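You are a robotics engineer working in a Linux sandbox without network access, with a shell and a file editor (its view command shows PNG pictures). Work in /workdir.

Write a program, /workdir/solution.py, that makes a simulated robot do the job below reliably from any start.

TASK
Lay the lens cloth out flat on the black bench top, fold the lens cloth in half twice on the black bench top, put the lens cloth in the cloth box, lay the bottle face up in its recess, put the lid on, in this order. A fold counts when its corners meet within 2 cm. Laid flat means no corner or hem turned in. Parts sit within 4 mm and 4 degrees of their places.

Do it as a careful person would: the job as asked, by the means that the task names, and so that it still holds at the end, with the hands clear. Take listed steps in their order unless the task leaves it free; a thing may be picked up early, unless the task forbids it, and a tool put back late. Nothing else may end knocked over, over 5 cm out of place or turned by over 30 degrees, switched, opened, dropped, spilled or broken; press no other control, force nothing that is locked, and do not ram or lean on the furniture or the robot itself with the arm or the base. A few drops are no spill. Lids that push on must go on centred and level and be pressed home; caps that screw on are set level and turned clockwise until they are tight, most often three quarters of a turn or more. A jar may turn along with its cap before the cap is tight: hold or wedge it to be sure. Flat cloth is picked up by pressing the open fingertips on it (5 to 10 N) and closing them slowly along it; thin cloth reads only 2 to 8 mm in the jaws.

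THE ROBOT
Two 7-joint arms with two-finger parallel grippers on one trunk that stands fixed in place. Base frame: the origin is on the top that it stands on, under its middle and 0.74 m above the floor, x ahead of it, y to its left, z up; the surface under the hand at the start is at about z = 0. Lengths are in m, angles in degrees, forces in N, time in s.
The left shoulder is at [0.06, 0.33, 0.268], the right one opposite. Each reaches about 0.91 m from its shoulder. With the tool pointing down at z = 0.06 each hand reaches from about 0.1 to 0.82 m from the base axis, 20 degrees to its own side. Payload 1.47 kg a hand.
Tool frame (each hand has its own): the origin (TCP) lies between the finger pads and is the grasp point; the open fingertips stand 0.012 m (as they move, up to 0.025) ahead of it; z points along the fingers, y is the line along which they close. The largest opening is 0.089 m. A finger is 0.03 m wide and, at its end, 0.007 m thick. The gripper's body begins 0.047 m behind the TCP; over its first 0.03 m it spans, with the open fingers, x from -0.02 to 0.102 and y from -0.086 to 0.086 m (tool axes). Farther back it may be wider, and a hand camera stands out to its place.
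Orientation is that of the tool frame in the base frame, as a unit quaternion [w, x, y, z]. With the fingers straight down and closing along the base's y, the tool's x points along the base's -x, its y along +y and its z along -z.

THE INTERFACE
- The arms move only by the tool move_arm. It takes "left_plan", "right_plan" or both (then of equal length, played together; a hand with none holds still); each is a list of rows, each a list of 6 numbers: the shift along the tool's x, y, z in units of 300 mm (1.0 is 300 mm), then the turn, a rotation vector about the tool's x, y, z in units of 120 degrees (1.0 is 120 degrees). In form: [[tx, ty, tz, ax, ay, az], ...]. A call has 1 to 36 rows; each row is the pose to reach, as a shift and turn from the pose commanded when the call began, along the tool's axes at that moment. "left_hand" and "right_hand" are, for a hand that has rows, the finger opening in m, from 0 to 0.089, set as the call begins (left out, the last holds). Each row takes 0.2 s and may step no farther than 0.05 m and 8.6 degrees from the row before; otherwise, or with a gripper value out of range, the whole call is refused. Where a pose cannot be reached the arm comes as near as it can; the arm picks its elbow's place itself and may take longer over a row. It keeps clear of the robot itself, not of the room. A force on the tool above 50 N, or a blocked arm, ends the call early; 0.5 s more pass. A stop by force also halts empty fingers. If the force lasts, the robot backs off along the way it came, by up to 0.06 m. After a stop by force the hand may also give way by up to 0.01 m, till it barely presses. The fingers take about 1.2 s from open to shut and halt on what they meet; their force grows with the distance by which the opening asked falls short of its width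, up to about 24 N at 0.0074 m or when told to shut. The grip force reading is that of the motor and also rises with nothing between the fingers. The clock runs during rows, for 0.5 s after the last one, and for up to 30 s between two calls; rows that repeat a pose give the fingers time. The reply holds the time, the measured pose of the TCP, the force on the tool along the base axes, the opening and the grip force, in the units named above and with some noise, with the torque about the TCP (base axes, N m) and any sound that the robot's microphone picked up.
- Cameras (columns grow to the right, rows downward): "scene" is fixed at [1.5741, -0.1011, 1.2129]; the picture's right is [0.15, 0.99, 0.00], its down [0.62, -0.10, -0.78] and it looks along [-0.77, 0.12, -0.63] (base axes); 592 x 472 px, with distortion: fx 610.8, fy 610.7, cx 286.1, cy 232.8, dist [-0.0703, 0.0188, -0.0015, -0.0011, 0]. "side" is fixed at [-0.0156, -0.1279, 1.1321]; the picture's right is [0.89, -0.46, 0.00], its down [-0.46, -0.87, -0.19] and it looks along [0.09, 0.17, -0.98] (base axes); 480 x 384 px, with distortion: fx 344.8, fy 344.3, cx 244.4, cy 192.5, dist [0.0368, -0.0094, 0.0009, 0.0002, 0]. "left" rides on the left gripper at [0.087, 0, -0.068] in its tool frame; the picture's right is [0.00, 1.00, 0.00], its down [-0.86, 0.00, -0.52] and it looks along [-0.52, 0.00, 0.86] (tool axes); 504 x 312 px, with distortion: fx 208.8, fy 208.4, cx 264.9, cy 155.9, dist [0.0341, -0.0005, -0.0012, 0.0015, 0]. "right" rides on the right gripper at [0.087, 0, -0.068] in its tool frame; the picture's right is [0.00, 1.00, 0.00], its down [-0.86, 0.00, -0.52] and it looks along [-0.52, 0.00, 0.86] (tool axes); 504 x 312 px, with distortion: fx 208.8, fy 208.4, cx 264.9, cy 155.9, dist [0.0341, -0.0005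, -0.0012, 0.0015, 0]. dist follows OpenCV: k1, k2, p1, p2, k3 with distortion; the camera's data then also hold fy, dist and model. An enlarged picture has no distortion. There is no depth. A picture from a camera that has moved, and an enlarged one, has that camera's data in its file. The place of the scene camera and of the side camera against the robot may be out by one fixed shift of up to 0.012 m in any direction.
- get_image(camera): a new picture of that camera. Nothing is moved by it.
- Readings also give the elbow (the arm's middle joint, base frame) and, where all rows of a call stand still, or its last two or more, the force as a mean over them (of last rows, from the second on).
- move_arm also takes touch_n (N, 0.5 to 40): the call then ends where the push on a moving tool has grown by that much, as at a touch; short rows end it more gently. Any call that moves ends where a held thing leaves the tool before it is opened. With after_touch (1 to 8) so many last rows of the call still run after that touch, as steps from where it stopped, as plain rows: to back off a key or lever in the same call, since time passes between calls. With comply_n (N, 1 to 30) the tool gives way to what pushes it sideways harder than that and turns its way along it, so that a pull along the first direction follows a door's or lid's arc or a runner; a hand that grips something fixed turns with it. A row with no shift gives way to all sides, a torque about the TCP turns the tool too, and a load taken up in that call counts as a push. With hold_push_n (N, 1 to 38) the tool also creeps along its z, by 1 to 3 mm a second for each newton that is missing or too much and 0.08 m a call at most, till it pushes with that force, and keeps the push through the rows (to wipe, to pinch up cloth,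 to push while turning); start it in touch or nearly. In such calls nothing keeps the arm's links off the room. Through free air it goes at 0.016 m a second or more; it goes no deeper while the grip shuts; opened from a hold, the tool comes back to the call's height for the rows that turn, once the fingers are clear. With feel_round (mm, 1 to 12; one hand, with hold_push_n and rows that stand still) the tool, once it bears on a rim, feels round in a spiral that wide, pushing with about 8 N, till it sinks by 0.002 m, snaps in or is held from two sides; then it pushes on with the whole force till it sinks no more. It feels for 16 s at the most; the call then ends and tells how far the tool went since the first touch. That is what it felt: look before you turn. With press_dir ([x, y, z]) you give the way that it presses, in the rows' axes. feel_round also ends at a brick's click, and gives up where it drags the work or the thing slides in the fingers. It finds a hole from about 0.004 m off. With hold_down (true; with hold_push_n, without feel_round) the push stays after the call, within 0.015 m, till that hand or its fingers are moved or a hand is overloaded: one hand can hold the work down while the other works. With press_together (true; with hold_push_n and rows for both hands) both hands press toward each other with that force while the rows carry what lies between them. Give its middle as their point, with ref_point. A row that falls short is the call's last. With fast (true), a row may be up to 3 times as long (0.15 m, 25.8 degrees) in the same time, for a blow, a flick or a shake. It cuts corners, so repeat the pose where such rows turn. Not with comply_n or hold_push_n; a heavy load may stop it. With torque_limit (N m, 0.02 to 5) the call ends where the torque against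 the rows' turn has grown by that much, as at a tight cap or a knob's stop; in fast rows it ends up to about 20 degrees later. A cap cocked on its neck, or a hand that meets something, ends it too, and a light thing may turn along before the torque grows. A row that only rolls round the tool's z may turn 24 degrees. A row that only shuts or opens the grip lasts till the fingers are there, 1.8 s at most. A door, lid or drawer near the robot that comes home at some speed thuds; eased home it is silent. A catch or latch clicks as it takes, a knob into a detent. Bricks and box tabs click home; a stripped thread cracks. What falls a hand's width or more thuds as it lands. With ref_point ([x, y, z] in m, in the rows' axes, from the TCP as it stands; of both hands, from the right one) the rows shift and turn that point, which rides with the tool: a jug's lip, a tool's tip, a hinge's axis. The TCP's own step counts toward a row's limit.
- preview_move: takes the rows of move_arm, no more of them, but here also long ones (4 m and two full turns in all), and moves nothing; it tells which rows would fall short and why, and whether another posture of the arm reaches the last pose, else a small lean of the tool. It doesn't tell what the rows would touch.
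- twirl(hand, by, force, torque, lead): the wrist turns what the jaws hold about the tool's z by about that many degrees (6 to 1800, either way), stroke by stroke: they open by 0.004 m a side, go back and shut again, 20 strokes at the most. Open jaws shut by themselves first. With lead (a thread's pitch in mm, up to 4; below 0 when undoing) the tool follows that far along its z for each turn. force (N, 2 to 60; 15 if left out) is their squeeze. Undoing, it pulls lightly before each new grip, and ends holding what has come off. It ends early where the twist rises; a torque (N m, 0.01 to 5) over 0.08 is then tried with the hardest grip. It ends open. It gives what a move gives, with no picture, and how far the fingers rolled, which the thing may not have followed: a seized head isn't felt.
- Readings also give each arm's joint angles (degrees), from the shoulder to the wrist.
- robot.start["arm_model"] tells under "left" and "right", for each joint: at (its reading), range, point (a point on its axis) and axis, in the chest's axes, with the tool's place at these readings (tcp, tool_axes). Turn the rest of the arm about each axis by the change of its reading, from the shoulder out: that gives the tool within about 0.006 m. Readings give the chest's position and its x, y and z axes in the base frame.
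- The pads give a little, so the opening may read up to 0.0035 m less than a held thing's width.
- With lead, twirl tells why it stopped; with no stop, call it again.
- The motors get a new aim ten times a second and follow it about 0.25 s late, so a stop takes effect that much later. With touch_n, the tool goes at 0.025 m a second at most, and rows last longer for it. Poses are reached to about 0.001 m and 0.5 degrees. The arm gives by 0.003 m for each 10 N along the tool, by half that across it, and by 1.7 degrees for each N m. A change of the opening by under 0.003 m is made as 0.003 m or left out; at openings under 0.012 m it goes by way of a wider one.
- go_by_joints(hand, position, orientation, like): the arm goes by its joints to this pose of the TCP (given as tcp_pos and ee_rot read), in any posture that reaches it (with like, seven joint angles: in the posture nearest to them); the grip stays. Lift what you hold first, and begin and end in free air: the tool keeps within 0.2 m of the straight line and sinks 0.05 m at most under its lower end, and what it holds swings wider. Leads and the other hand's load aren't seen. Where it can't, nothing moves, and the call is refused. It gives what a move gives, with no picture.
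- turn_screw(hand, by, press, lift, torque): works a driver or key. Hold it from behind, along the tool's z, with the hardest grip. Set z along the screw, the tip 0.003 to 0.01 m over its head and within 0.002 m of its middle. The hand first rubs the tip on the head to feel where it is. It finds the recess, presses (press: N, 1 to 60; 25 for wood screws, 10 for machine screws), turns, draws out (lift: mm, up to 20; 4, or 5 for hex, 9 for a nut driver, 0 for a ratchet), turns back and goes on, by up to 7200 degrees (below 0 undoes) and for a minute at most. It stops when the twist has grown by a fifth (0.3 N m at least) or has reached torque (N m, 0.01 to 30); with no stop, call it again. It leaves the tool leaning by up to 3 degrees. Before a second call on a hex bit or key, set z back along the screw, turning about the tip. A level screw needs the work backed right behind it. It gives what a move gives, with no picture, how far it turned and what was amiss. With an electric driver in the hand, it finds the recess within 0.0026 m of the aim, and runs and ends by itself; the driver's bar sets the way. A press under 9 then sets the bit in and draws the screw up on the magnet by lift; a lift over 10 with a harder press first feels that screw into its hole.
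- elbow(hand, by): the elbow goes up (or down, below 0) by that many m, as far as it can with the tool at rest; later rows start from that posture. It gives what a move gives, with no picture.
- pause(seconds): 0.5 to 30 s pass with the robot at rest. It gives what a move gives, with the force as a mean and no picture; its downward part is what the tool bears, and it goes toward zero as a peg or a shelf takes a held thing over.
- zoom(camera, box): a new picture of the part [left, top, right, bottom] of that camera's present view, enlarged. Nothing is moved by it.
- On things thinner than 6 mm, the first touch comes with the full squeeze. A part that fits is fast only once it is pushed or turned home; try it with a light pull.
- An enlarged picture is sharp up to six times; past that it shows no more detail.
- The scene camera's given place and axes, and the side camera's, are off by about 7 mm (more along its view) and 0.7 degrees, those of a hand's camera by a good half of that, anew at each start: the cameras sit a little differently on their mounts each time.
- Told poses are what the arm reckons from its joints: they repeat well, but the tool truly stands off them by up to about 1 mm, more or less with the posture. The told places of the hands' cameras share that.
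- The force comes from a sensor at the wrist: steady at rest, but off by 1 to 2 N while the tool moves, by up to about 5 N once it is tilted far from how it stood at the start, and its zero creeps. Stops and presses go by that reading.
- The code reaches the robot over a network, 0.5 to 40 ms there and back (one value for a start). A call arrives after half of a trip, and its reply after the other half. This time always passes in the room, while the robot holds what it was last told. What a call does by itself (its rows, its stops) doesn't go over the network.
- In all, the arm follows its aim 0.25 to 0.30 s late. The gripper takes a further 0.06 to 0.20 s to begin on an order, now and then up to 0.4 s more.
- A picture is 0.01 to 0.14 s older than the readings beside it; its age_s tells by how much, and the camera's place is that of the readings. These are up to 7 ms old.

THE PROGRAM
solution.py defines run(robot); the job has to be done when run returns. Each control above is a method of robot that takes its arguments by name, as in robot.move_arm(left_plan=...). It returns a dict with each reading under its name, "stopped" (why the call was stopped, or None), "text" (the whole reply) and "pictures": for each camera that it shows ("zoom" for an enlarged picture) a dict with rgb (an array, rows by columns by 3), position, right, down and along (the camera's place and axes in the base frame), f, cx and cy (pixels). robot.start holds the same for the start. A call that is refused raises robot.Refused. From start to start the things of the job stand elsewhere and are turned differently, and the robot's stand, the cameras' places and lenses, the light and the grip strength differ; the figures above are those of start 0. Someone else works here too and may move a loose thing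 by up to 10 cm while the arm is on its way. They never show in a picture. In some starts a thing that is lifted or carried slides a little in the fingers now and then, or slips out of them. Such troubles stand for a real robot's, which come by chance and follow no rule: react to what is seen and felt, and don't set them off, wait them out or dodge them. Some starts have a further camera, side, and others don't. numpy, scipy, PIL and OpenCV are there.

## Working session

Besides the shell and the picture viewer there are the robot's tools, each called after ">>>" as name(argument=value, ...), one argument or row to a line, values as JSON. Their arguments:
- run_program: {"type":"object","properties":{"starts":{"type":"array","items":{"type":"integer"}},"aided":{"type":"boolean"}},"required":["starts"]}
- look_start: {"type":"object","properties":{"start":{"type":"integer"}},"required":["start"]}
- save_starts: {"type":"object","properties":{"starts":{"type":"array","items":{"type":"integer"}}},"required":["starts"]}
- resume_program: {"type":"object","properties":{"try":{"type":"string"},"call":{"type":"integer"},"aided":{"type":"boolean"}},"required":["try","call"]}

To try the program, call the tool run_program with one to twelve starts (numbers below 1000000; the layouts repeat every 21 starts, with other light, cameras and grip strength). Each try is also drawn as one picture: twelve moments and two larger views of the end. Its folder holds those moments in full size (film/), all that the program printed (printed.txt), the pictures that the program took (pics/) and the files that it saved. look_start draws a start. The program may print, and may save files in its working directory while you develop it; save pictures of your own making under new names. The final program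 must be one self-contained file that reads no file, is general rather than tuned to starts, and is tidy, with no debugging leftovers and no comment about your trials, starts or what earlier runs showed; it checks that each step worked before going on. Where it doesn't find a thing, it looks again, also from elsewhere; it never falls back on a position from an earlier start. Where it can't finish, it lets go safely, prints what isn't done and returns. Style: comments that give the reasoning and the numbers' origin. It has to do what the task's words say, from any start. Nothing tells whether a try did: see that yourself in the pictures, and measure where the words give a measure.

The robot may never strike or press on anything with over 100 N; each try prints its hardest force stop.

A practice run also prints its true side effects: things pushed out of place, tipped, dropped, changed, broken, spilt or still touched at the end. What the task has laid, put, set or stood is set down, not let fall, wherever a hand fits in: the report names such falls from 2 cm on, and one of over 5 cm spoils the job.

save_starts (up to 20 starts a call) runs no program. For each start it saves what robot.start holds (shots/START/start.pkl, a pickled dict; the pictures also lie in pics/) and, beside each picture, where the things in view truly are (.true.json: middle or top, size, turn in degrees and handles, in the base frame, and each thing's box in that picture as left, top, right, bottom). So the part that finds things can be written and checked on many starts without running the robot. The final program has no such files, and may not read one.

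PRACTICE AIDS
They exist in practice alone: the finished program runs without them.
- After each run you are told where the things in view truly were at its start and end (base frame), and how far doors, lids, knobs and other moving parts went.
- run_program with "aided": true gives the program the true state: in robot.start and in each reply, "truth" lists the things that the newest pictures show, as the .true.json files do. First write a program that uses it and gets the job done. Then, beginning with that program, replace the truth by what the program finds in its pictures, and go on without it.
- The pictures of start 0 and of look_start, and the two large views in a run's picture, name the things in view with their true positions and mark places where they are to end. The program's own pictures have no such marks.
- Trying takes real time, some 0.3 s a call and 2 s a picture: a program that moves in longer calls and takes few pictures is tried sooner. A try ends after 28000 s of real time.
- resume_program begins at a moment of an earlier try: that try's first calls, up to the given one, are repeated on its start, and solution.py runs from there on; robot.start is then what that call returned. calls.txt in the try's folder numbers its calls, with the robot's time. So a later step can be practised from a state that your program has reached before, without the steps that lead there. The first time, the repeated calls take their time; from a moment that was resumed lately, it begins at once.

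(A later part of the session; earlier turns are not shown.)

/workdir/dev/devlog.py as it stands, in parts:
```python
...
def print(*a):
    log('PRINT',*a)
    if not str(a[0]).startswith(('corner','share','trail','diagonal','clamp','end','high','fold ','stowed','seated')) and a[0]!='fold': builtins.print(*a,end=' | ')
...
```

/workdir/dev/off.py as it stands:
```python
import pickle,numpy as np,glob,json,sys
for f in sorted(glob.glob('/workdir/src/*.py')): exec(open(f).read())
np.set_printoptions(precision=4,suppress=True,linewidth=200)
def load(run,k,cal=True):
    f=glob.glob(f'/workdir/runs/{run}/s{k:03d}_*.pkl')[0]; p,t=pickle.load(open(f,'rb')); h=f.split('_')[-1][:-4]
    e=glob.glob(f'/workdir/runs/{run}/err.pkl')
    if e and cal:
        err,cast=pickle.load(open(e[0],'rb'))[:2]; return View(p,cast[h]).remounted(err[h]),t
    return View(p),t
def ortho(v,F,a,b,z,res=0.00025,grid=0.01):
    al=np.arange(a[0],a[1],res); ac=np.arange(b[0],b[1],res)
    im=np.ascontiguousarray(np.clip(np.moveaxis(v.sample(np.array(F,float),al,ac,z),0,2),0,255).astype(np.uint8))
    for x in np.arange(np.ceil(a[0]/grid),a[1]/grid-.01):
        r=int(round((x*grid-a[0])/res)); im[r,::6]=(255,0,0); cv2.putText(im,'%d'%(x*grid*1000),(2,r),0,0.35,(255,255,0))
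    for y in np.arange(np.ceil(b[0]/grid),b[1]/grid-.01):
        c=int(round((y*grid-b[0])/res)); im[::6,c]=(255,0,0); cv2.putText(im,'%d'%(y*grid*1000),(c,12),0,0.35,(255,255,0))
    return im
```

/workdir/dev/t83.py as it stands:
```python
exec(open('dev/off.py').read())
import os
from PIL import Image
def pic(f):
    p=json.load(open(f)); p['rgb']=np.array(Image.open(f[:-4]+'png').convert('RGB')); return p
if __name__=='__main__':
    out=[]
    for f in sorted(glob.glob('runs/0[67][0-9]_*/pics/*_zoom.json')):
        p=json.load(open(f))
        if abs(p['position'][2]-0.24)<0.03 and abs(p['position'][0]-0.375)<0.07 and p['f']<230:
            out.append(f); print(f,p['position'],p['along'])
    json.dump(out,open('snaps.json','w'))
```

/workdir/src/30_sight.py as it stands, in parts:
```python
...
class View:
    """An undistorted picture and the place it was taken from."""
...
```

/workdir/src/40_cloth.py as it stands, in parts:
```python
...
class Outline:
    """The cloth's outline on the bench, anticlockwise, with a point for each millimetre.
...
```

```bash
cd /workdir; cat > dev/t84.py <<'E'
exec(open('dev/t83.py').read().split("if __name__")[0])
fs=[f for f in json.load(open('snaps.json')) if json.load(open(f))['along'][0]>-0.46 and abs(json.load(open(f))['along'][1])>0.3]
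print(len(fs))
ims=[]
for f in fs:
    p=pic(f); v=View(p)
    try: o=Outline(v)
    except Exception as e: print(f,e); continue
    P=o.points
    def width(x):
        s=P[np.abs(P[:,0]-x)<0.004,1]
        return np.ptp(s) if len(s) else 0
    print(f[5:],'minx %.3f'%P[:,0].min(),'area %.3f'%o.area,' widths',np.round([width(x) for x in (0.33,0.30,0.28,0.26,0.24,0.22,0.2)],2))
    im=cv2.resize(p['rgb'],(252,156))[:,:,::-1].copy(); cv2.putText(im,f[5:8]+' '+f.split('start')[1].split('/')[0]+' '+f.split('/')[-1][:4],(2,12),0,0.4,(0,0,255)); ims.append(im)
while len(ims)%7: ims.append(ims[0]*0)
cv2.imwrite('snaps.png',np.vstack([np.hstack(ims[i:i+7]) for i in range(0,len(ims),7)]))
E
python3 dev/t84.py
```

```text
111
066_start100/pics/357_zoom.json minx 0.172 area 0.013  widths [0.   0.   0.12 0.12 0.12 0.12 0.12]
066_start101/pics/168_zoom.json minx 0.173 area 0.024  widths [0.17 0.21 0.22 0.2  0.12 0.12 0.12]
066_start90/pics/291_zoom.json minx 0.166 area 0.024  widths [0.16 0.21 0.15 0.13 0.13 0.13 0.14]
066_start90/pics/355_zoom.json minx 0.178 area 0.013  widths [0.   0.06 0.12 0.12 0.12 0.12 0.12]
066_start92/pics/171_zoom.json minx 0.161 area 0.019  widths [0.03 0.13 0.17 0.13 0.13 0.13 0.13]
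066_start93/pics/163_zoom.json minx 0.152 area 0.015  widths [0.07 0.15 0.15 0.13 0.1  0.07 0.05]
066_start93/pics/359_zoom.json minx 0.176 area 0.022  widths [0.1  0.22 0.14 0.14 0.14 0.14 0.14]
066_start95/pics/433_zoom.json minx 0.149 area 0.023  widths [0.02 0.16 0.17 0.13 0.13 0.14 0.14]
066_start96/pics/245_zoom.json minx 0.254 area 0.022  widths [0.21 0.25 0.28 0.15 0.   0.   0.  ]
066_start96/pics/246_zoom.json minx 0.254 area 0.015  widths [0.19 0.2  0.21 0.17 0.   0.   0.  ]
066_start97/pics/280_zoom.json minx 0.206 area 0.025  widths [0.19 0.27 0.25 0.23 0.2  0.19 0.  ]
066_start97/pics/346_zoom.json minx 0.168 area 0.022  widths [0.   0.02 0.05 0.17 0.24 0.29 0.3 ]
066_start98/pics/172_zoom.json minx 0.238 area 0.016  widths [0.16 0.23 0.12 0.12 0.12 0.   0.  ]
066_start98/pics/173_zoom.json minx 0.234 area 0.009  widths [0.   0.11 0.2  0.12 0.13 0.   0.  ]
066_start98/pics/229_zoom.json minx 0.143 area 0.023  widths [0.05 0.22 0.2  0.12 0.12 0.11 0.11]
066_start98/pics/313_zoom.json minx 0.282 area 0.001  widths [0.   0.12 0.03 0.   0.   0.   0.  ]
066_start98/pics/314_zoom.json minx 0.256 area 0.014  widths [0.18 0.19 0.2  0.09 0.   0.   0.  ]
066_start98/pics/427_zoom.json minx 0.161 area 0.028  widths [0.   0.03 0.07 0.15 0.27 0.3  0.31]
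066_start99/pics/280_zoom.json minx 0.175 area 0.025  widths [0.14 0.21 0.15 0.15 0.15 0.16 0.16]
067_start102/pics/173_zoom.json minx 0.165 area 0.017  widths [0.18 0.22 0.14 0.08 0.07 0.07 0.07]
067_start103/pics/408_zoom.json minx 0.155 area 0.019  widths [0.06 0.19 0.17 0.11 0.11 0.11 0.11]
067_start104/pics/334_zoom.json minx 0.183 area 0.019  widths [0.18 0.2  0.11 0.11 0.11 0.11 0.11]
067_start104/pics/484_zoom.json minx 0.173 area 0.027  widths [0.17 0.2  0.17 0.14 0.15 0.15 0.15]
067_start104/pics/596_zoom.json minx 0.152 area 0.015  widths [0.   0.   0.15 0.14 0.13 0.12 0.12]
067_start104/pics/825_zoom.json minx 0.178 area 0.016  widths [0.   0.09 0.13 0.13 0.13 0.13 0.13]
067_start105/pics/327_zoom.json minx 0.156 area 0.025  widths [0.05 0.21 0.21 0.15 0.15 0.15 0.15]
067_start105/pics/410_zoom.json minx 0.172 area 0.021  widths [0.17 0.21 0.14 0.12 0.12 0.12 0.12]
067_start106/pics/238_zoom.json minx 0.267 area 0.011  widths [0.14 0.2  0.23 0.   0.   0.   0.  ]
067_start106/pics/298_zoom.json minx 0.180 area 0.016  widths [0.   0.24 0.22 0.13 0.13 0.13 0.12]
067_start106/pics/384_zoom.json minx 0.177 area 0.015  widths [0.   0.06 0.14 0.13 0.13 0.13 0.13]
067_start107/pics/156_zoom.json minx 0.168 area 0.020  widths [0.15 0.2  0.16 0.11 0.1  0.09 0.07]
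067_start109/pics/233_zoom.json minx 0.164 area 0.024  widths [0.02 0.21 0.23 0.21 0.13 0.13 0.13]
067_start109/pics/341_zoom.json minx 0.187 area 0.022  widths [0.14 0.26 0.16 0.15 0.15 0.15 0.13]
067_start110/pics/270_zoom.json minx 0.235 area 0.021  widths [0.21 0.24 0.19 0.12 0.12 0.   0.  ]
067_start110/pics/409_zoom.json minx 0.164 area 0.024  widths [0.   0.   0.08 0.17 0.19 0.26 0.31]
067_start110/pics/518_zoom.json minx 0.176 area 0.014  widths [0.   0.12 0.12 0.12 0.12 0.12 0.12]
067_start110/pics/644_zoom.json minx 0.176 area 0.019  widths [0.14 0.12 0.12 0.12 0.12 0.12 0.12]
067_start110/pics/765_zoom.json minx 0.185 area 0.014  widths [0.   0.09 0.12 0.12 0.12 0.12 0.12]
067_start110/pics/895_zoom.json minx 0.167 area 0.024  widths [0.   0.01 0.07 0.16 0.19 0.25 0.31]
067_start111/pics/249_zoom.json minx 0.176 area 0.016  widths [0.04 0.2  0.1  0.1  0.1  0.1  0.09]
067_start111/pics/321_zoom.json minx 0.189 area 0.018  widths [0.   0.15 0.16 0.16 0.16 0.16 0.16]
067_start111/pics/504_zoom.json minx 0.213 area 0.024  widths [0.24 0.3  0.28 0.23 0.17 0.06 0.  ]
067_start111/pics/786_zoom.json minx 0.172 area 0.016  widths [0.   0.19 0.13 0.11 0.11 0.11 0.1 ]
067_start112/pics/303_zoom.json minx 0.152 area 0.025  widths [0.17 0.2  0.2  0.11 0.11 0.11 0.11]
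067_start112/pics/447_zoom.json minx 0.173 area 0.024  widths [0.15 0.2  0.19 0.12 0.12 0.12 0.12]
067_start112/pics/716_zoom.json minx 0.157 area 0.024  widths [0.23 0.23 0.2  0.11 0.11 0.1  0.1 ]
067_start112/pics/782_zoom.json minx 0.208 area 0.013  widths [0.05 0.24 0.12 0.12 0.12 0.12 0.  ]
067_start113/pics/200_zoom.json minx 0.168 area 0.014  widths [0.   0.04 0.13 0.14 0.13 0.12 0.13]
073_start114/pics/180_zoom.json minx 0.180 area 0.022  widths [0.11 0.15 0.15 0.15 0.15 0.15 0.15]
073_start115/pics/212_zoom.json minx 0.200 area 0.028  widths [0.08 0.21 0.28 0.33 0.27 0.26 0.03]
073_start115/pics/307_zoom.json minx 0.201 area 0.029  widths [0.13 0.12 0.12 0.12 0.12 0.12 0.12]
073_start115/pics/438_zoom.json minx 0.218 area 0.023  widths [0.21 0.13 0.13 0.13 0.13 0.13 0.  ]
073_start115/pics/507_zoom.json minx 0.207 area 0.014  widths [0.13 0.12 0.11 0.11 0.11 0.1  0.  ]
073_start115/pics/605_zoom.json minx 0.210 area 0.015  widths [0.13 0.12 0.12 0.12 0.12 0.1  0.  ]
073_start115/pics/747_zoom.json minx 0.225 area 0.025  widths [0.23 0.14 0.14 0.15 0.14 0.   0.  ]
073_start116/pics/195_zoom.json minx 0.318 area 0.008  widths [0.14 0.   0.   0.   0.   0.   0.  ]
073_start116/pics/196_zoom.json minx 0.258 area 0.024  widths [0.25 0.29 0.32 0.35 0.   0.   0.  ]
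073_start116/pics/259_zoom.json minx 0.279 area 0.015  widths [0.14 0.04 0.01 0.   0.   0.   0.  ]
073_start116/pics/607_zoom.json minx 0.193 area 0.029  widths [0.17 0.16 0.16 0.16 0.16 0.17 0.14]
073_start116/pics/733_zoom.json minx 0.202 area 0.029  widths [0.21 0.1  0.09 0.09 0.08 0.07 0.02]
073_start116/pics/864_zoom.json minx 0.188 area 0.015  widths [0.13 0.11 0.11 0.11 0.1  0.1  0.1 ]
073_start116/pics/939_zoom.json minx 0.189 area 0.034  widths [0.13 0.2  0.28 0.29 0.28 0.3  0.3 ]
073_start117/pics/219_zoom.json minx 0.211 area 0.056  widths [0.31 0.35 0.38 0.37 0.37 0.38 0.  ]
073_start117/pics/309_zoom.json minx 0.201 area 0.036  widths [0.17 0.24 0.3  0.32 0.33 0.32 0.04]
073_start117/pics/392_zoom.json minx 0.188 area 0.030  widths [0.12 0.11 0.11 0.11 0.11 0.11 0.11]
073_start117/pics/477_zoom.json minx 0.197 area 0.031  widths [0.23 0.12 0.12 0.12 0.12 0.1  0.05]
073_start117/pics/537_zoom.json minx 0.204 area 0.016  widths [0.12 0.12 0.12 0.12 0.1  0.09 0.  ]
073_start117/pics/592_zoom.json minx 0.221 area 0.021  widths [0.15 0.15 0.16 0.16 0.16 0.05 0.  ]
073_start119/pics/194_zoom.json minx 0.184 area 0.031  widths [0.13 0.12 0.12 0.12 0.12 0.12 0.12]
073_start119/pics/436_zoom.json minx 0.187 area 0.034  widths [0.2  0.16 0.16 0.16 0.16 0.16 0.16]
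073_start119/pics/638_zoom.json minx 0.207 area 0.038  widths [0.25 0.3  0.32 0.34 0.31 0.25 0.  ]
073_start119/pics/715_zoom.json minx 0.212 area 0.021  widths [0.12 0.12 0.12 0.11 0.11 0.11 0.  ]
073_start120/pics/351_zoom.json minx 0.164 area 0.035  widths [0.02 0.28 0.31 0.29 0.31 0.31 0.21]
073_start120/pics/429_zoom.json minx 0.203 area 0.022  widths [0.13 0.12 0.13 0.12 0.12 0.12 0.01]
073_start120/pics/497_zoom.json minx 0.197 area 0.021  widths [0.14 0.12 0.12 0.12 0.12 0.12 0.13]
073_start121/pics/235_zoom.json minx 0.229 area 0.016  widths [0.11 0.1  0.1  0.09 0.06 0.   0.  ]
073_start121/pics/306_zoom.json minx 0.195 area 0.028  widths [0.25 0.13 0.13 0.13 0.12 0.11 0.1 ]
073_start121/pics/410_zoom.json minx 0.205 area 0.015  widths [0.12 0.11 0.11 0.11 0.11 0.11 0.  ]
073_start122/pics/251_zoom.json minx 0.206 area 0.023  widths [0.14 0.13 0.13 0.14 0.14 0.13 0.  ]
073_start123/pics/171_zoom.json minx 0.198 area 0.034  widths [0.23 0.29 0.32 0.34 0.23 0.22 0.22]
073_start124/pics/153_zoom.json minx 0.196 area 0.028  widths [0.22 0.09 0.1  0.11 0.11 0.08 0.04]
074_start126/pics/177_zoom.json minx 0.238 area 0.020  widths [0.12 0.11 0.09 0.06 0.04 0.   0.  ]
074_start126/pics/269_zoom.json minx 0.227 area 0.024  widths [0.15 0.15 0.15 0.15 0.15 0.   0.  ]
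074_start127/pics/315_zoom.json minx 0.201 area 0.029  widths [0.11 0.17 0.24 0.27 0.3  0.27 0.05]
074_start128/pics/301_zoom.json minx 0.189 area 0.017  widths [0.12 0.13 0.12 0.12 0.12 0.12 0.12]
074_start129/pics/170_zoom.json minx 0.131 area 0.035  widths [0.   0.23 0.3  0.33 0.34 0.36 0.37]
074_start129/pics/246_zoom.json minx 0.158 area 0.029  widths [0.   0.   0.19 0.26 0.25 0.25 0.25]
074_start129/pics/343_zoom.json minx 0.204 area 0.027  widths [0.16 0.15 0.15 0.15 0.15 0.15 0.  ]
074_start130/pics/275_zoom.json minx 0.187 area 0.029  widths [0.24 0.12 0.11 0.12 0.12 0.12 0.1 ]
074_start131/pics/1080_zoom.json minx 0.184 area 0.039  widths [0.17 0.27 0.29 0.3  0.31 0.3  0.3 ]
074_start131/pics/1221_zoom.json minx 0.219 area 0.030  widths [0.15 0.14 0.14 0.14 0.14 0.15 0.  ]
074_start131/pics/1337_zoom.json minx 0.226 area 0.027  widths [0.16 0.15 0.15 0.15 0.15 0.   0.  ]
074_start131/pics/1484_zoom.json minx 0.214 area 0.036  widths [0.18 0.17 0.18 0.18 0.18 0.05 0.  ]
074_start131/pics/1610_zoom.json minx 0.228 area 0.022  widths [0.13 0.14 0.14 0.14 0.14 0.   0.  ]
074_start131/pics/320_zoom.json minx 0.195 area 0.037  widths [0.14 0.25 0.28 0.31 0.32 0.32 0.26]
074_start131/pics/373_zoom.json minx 0.201 area 0.023  widths [0.17 0.1  0.09 0.09 0.08 0.08 0.03]
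074_start131/pics/458_zoom.json minx 0.218 area 0.026  widths [0.14 0.15 0.15 0.15 0.15 0.07 0.  ]
074_start131/pics/538_zoom.json minx 0.220 area 0.030  widths [0.16 0.16 0.16 0.16 0.16 0.06 0.  ]
074_start131/pics/588_zoom.json minx 0.212 area 0.020  widths [0.11 0.11 0.1  0.1  0.1  0.1  0.  ]
074_start131/pics/673_zoom.json minx 0.213 area 0.033  widths [0.19 0.29 0.31 0.31 0.31 0.14 0.  ]
074_start131/pics/838_zoom.json minx 0.243 area 0.029  widths [0.22 0.16 0.16 0.16 0.16 0.   0.  ]
074_start131/pics/960_zoom.json minx 0.225 area 0.029  widths [0.14 0.15 0.15 0.15 0.15 0.   0.  ]
074_start132/pics/279_zoom.json minx 0.235 area 0.024  widths [0.19 0.11 0.06 0.03 0.02 0.   0.  ]
074_start133/pics/207_zoom.json minx 0.190 area 0.031  widths [0.2  0.28 0.31 0.29 0.19 0.19 0.19]
074_start133/pics/328_zoom.json minx 0.198 area 0.022  widths [0.12 0.11 0.11 0.11 0.11 0.11 0.1 ]
074_start134/pics/121_zoom.json minx 0.335 area 0.015  widths [0 0 0 0 0 0 0]
074_start134/pics/122_zoom.json minx 0.318 area 0.010  widths [0.23 0.   0.   0.   0.   0.   0.  ]
074_start135/pics/231_zoom.json minx 0.187 area 0.018  widths [0.14 0.13 0.13 0.13 0.13 0.13 0.13]
074_start136/pics/216_zoom.json minx 0.165 area 0.047  widths [0.22 0.29 0.34 0.35 0.37 0.38 0.39]
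074_start137/pics/189_zoom.json minx 0.196 area 0.026  widths [0.15 0.22 0.25 0.24 0.22 0.2  0.18]
074_start137/pics/478_zoom.json minx 0.213 area 0.019  widths [0.12 0.11 0.1  0.1  0.1  0.07 0.  ]
```

View /workdir/snaps.png

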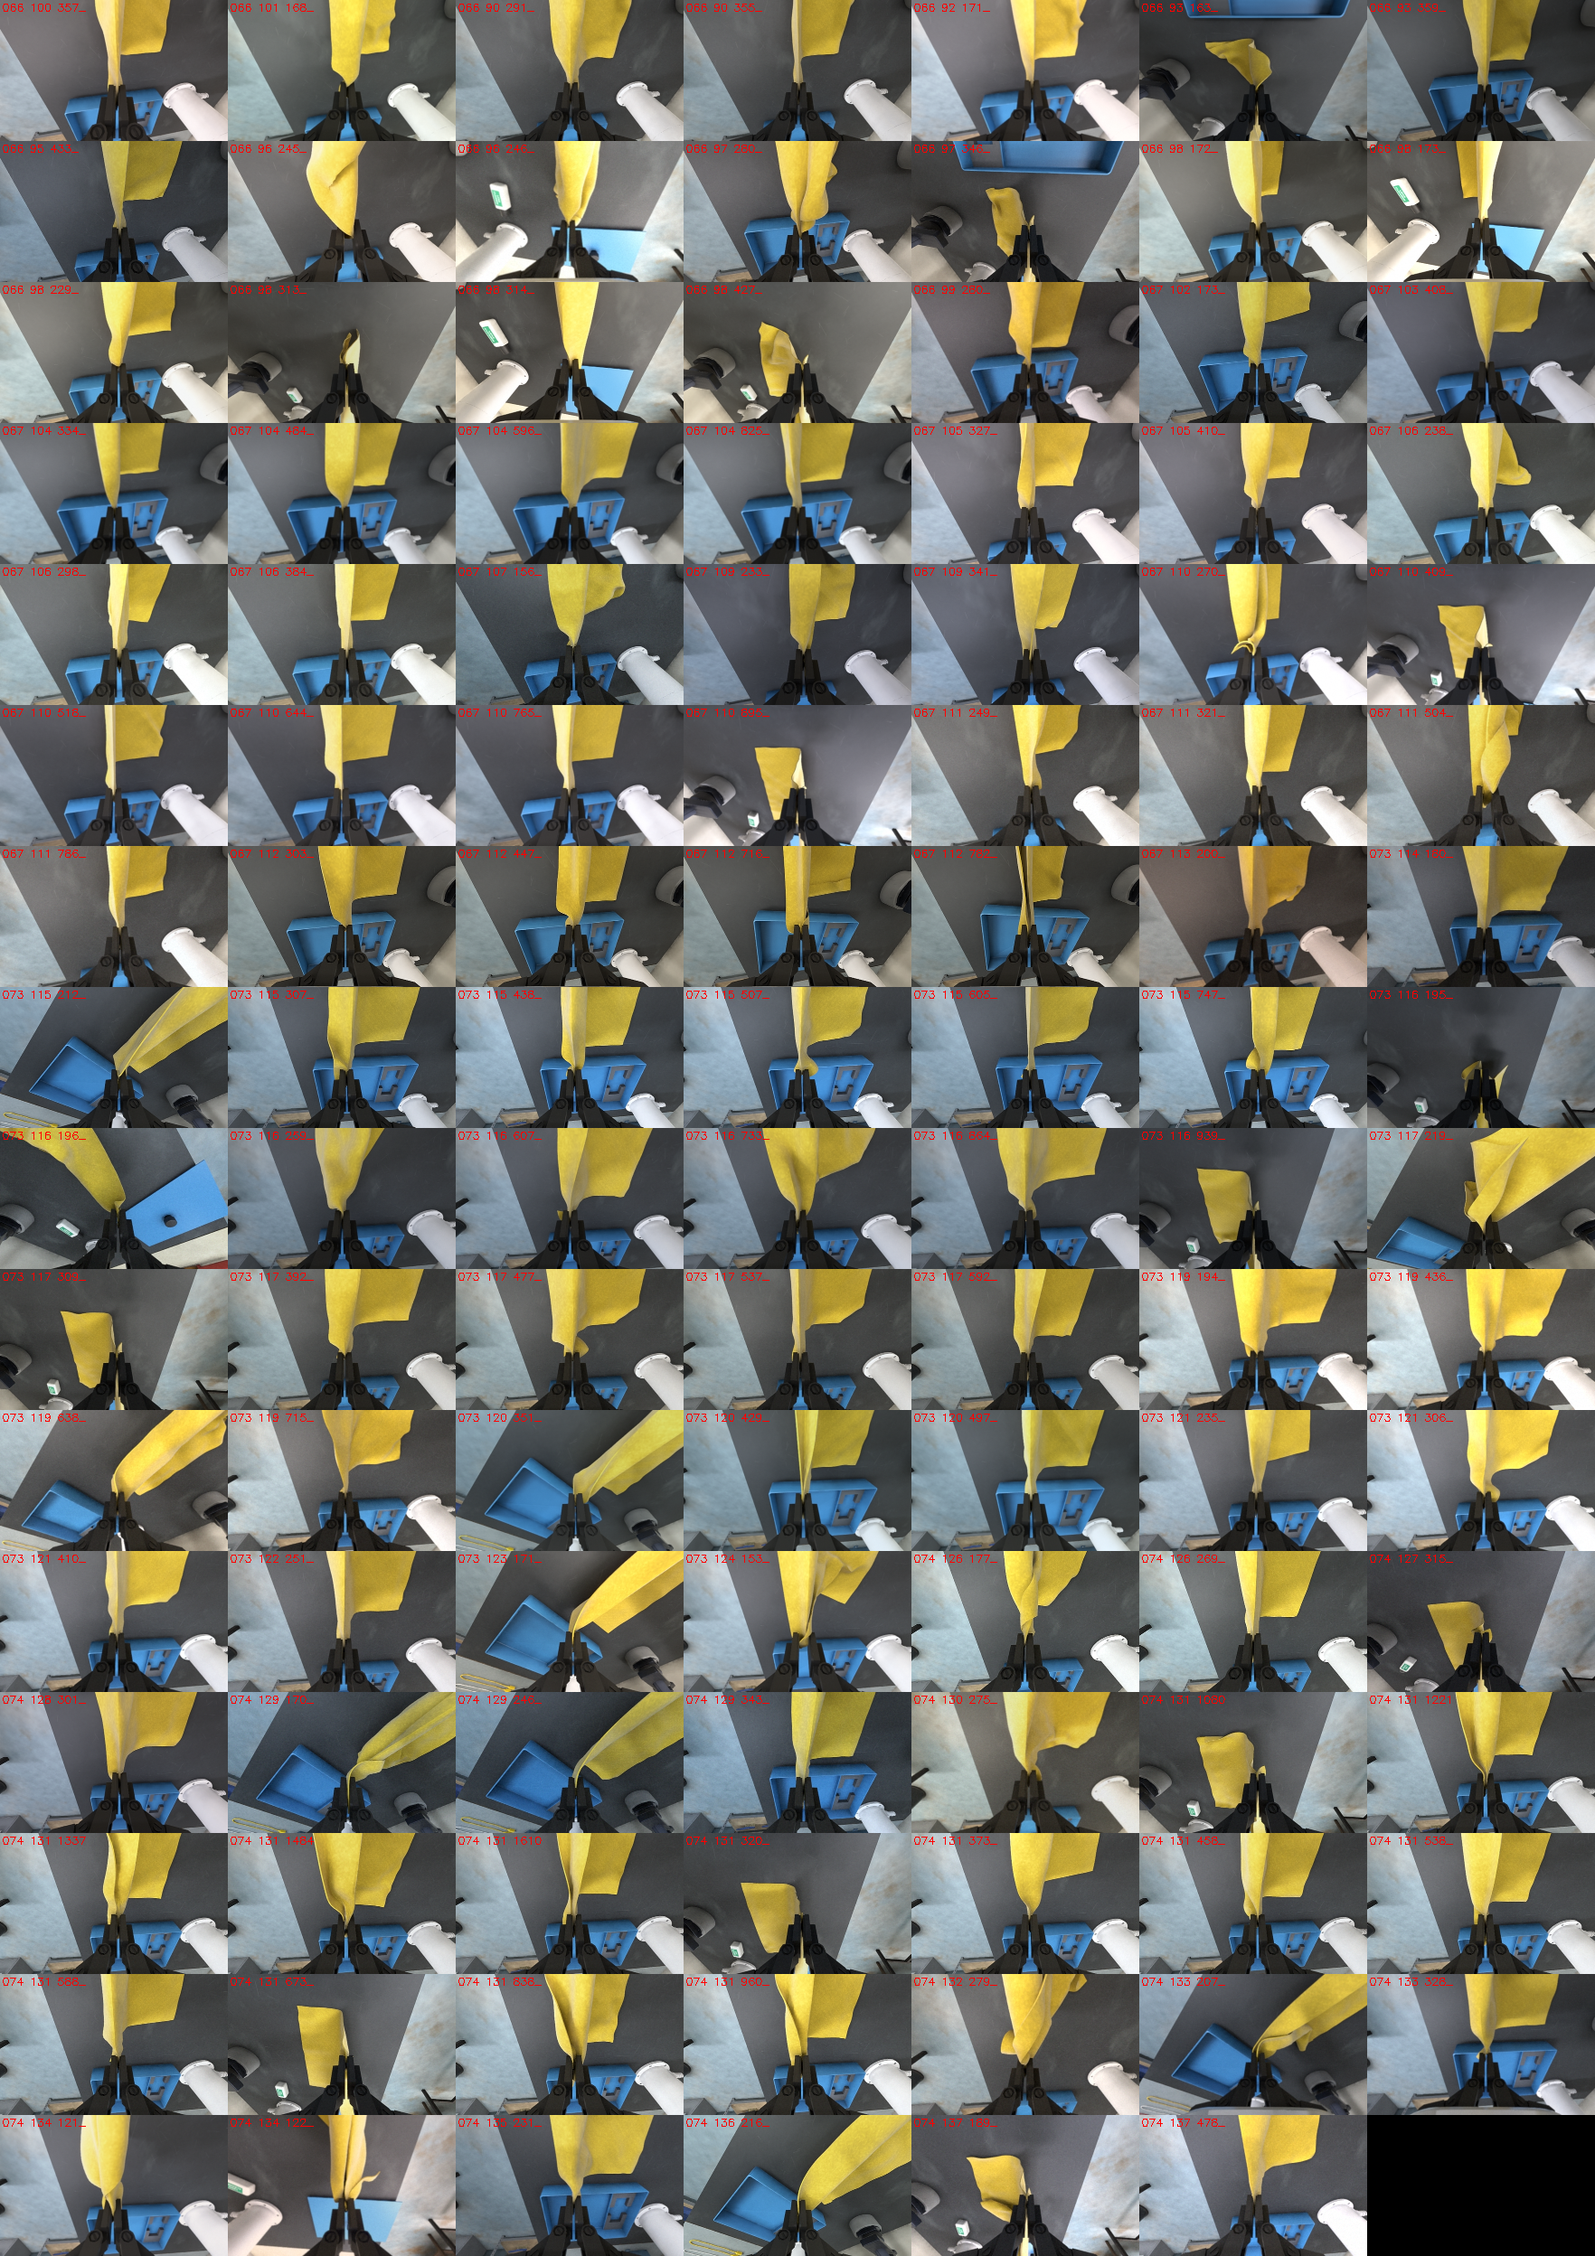

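```bash
cd /workdir; cat > dev/t85.py <<'E'
exec(open('dev/t83.py').read().split("if __name__")[0])
run=sys.argv[1]
fs=sorted(glob.glob(f'runs/{run}/pics/*_zoom.json'),key=lambda f:int(f.split('/')[-1].split('_')[0]))
ts=[l.split()[:2] for l in open(f'runs/{run}/calls.txt') if 'zoom' in l]
ims=[]
lo,hi=float(sys.argv[2]),float(sys.argv[3])
for f,(c,t) in zip(fs,ts):
    if not lo<=float(t)<=hi: continue
    p=pic(f)
    if p['position'][2]>0.40 and p['position'][0]>0.3:
        v=View(p)
        im=ortho(v,(0,0,0),(0.16,0.56),(-0.24,0.22),0.002,res=0.0012,grid=1)[::-1,::-1,::-1].copy()
        cv2.putText(im,f"{f.split('/')[-1][:-10]} c{c} {t}s",(2,12),0,0.45,(0,0,255)); ims.append(im)
n=5
while len(ims)%n: ims.append(ims[0]*0)
cv2.imwrite(sys.argv[4],np.vstack([np.hstack(ims[i:i+n]) for i in range(0,len(ims),n)]))
print(len(ims))
E
python3 dev/t85.py 074_start131 380 1120 ov1.png; python3 dev/t85.py 074_start131 1380 2500 ov2.png
```

```text
25
40
```

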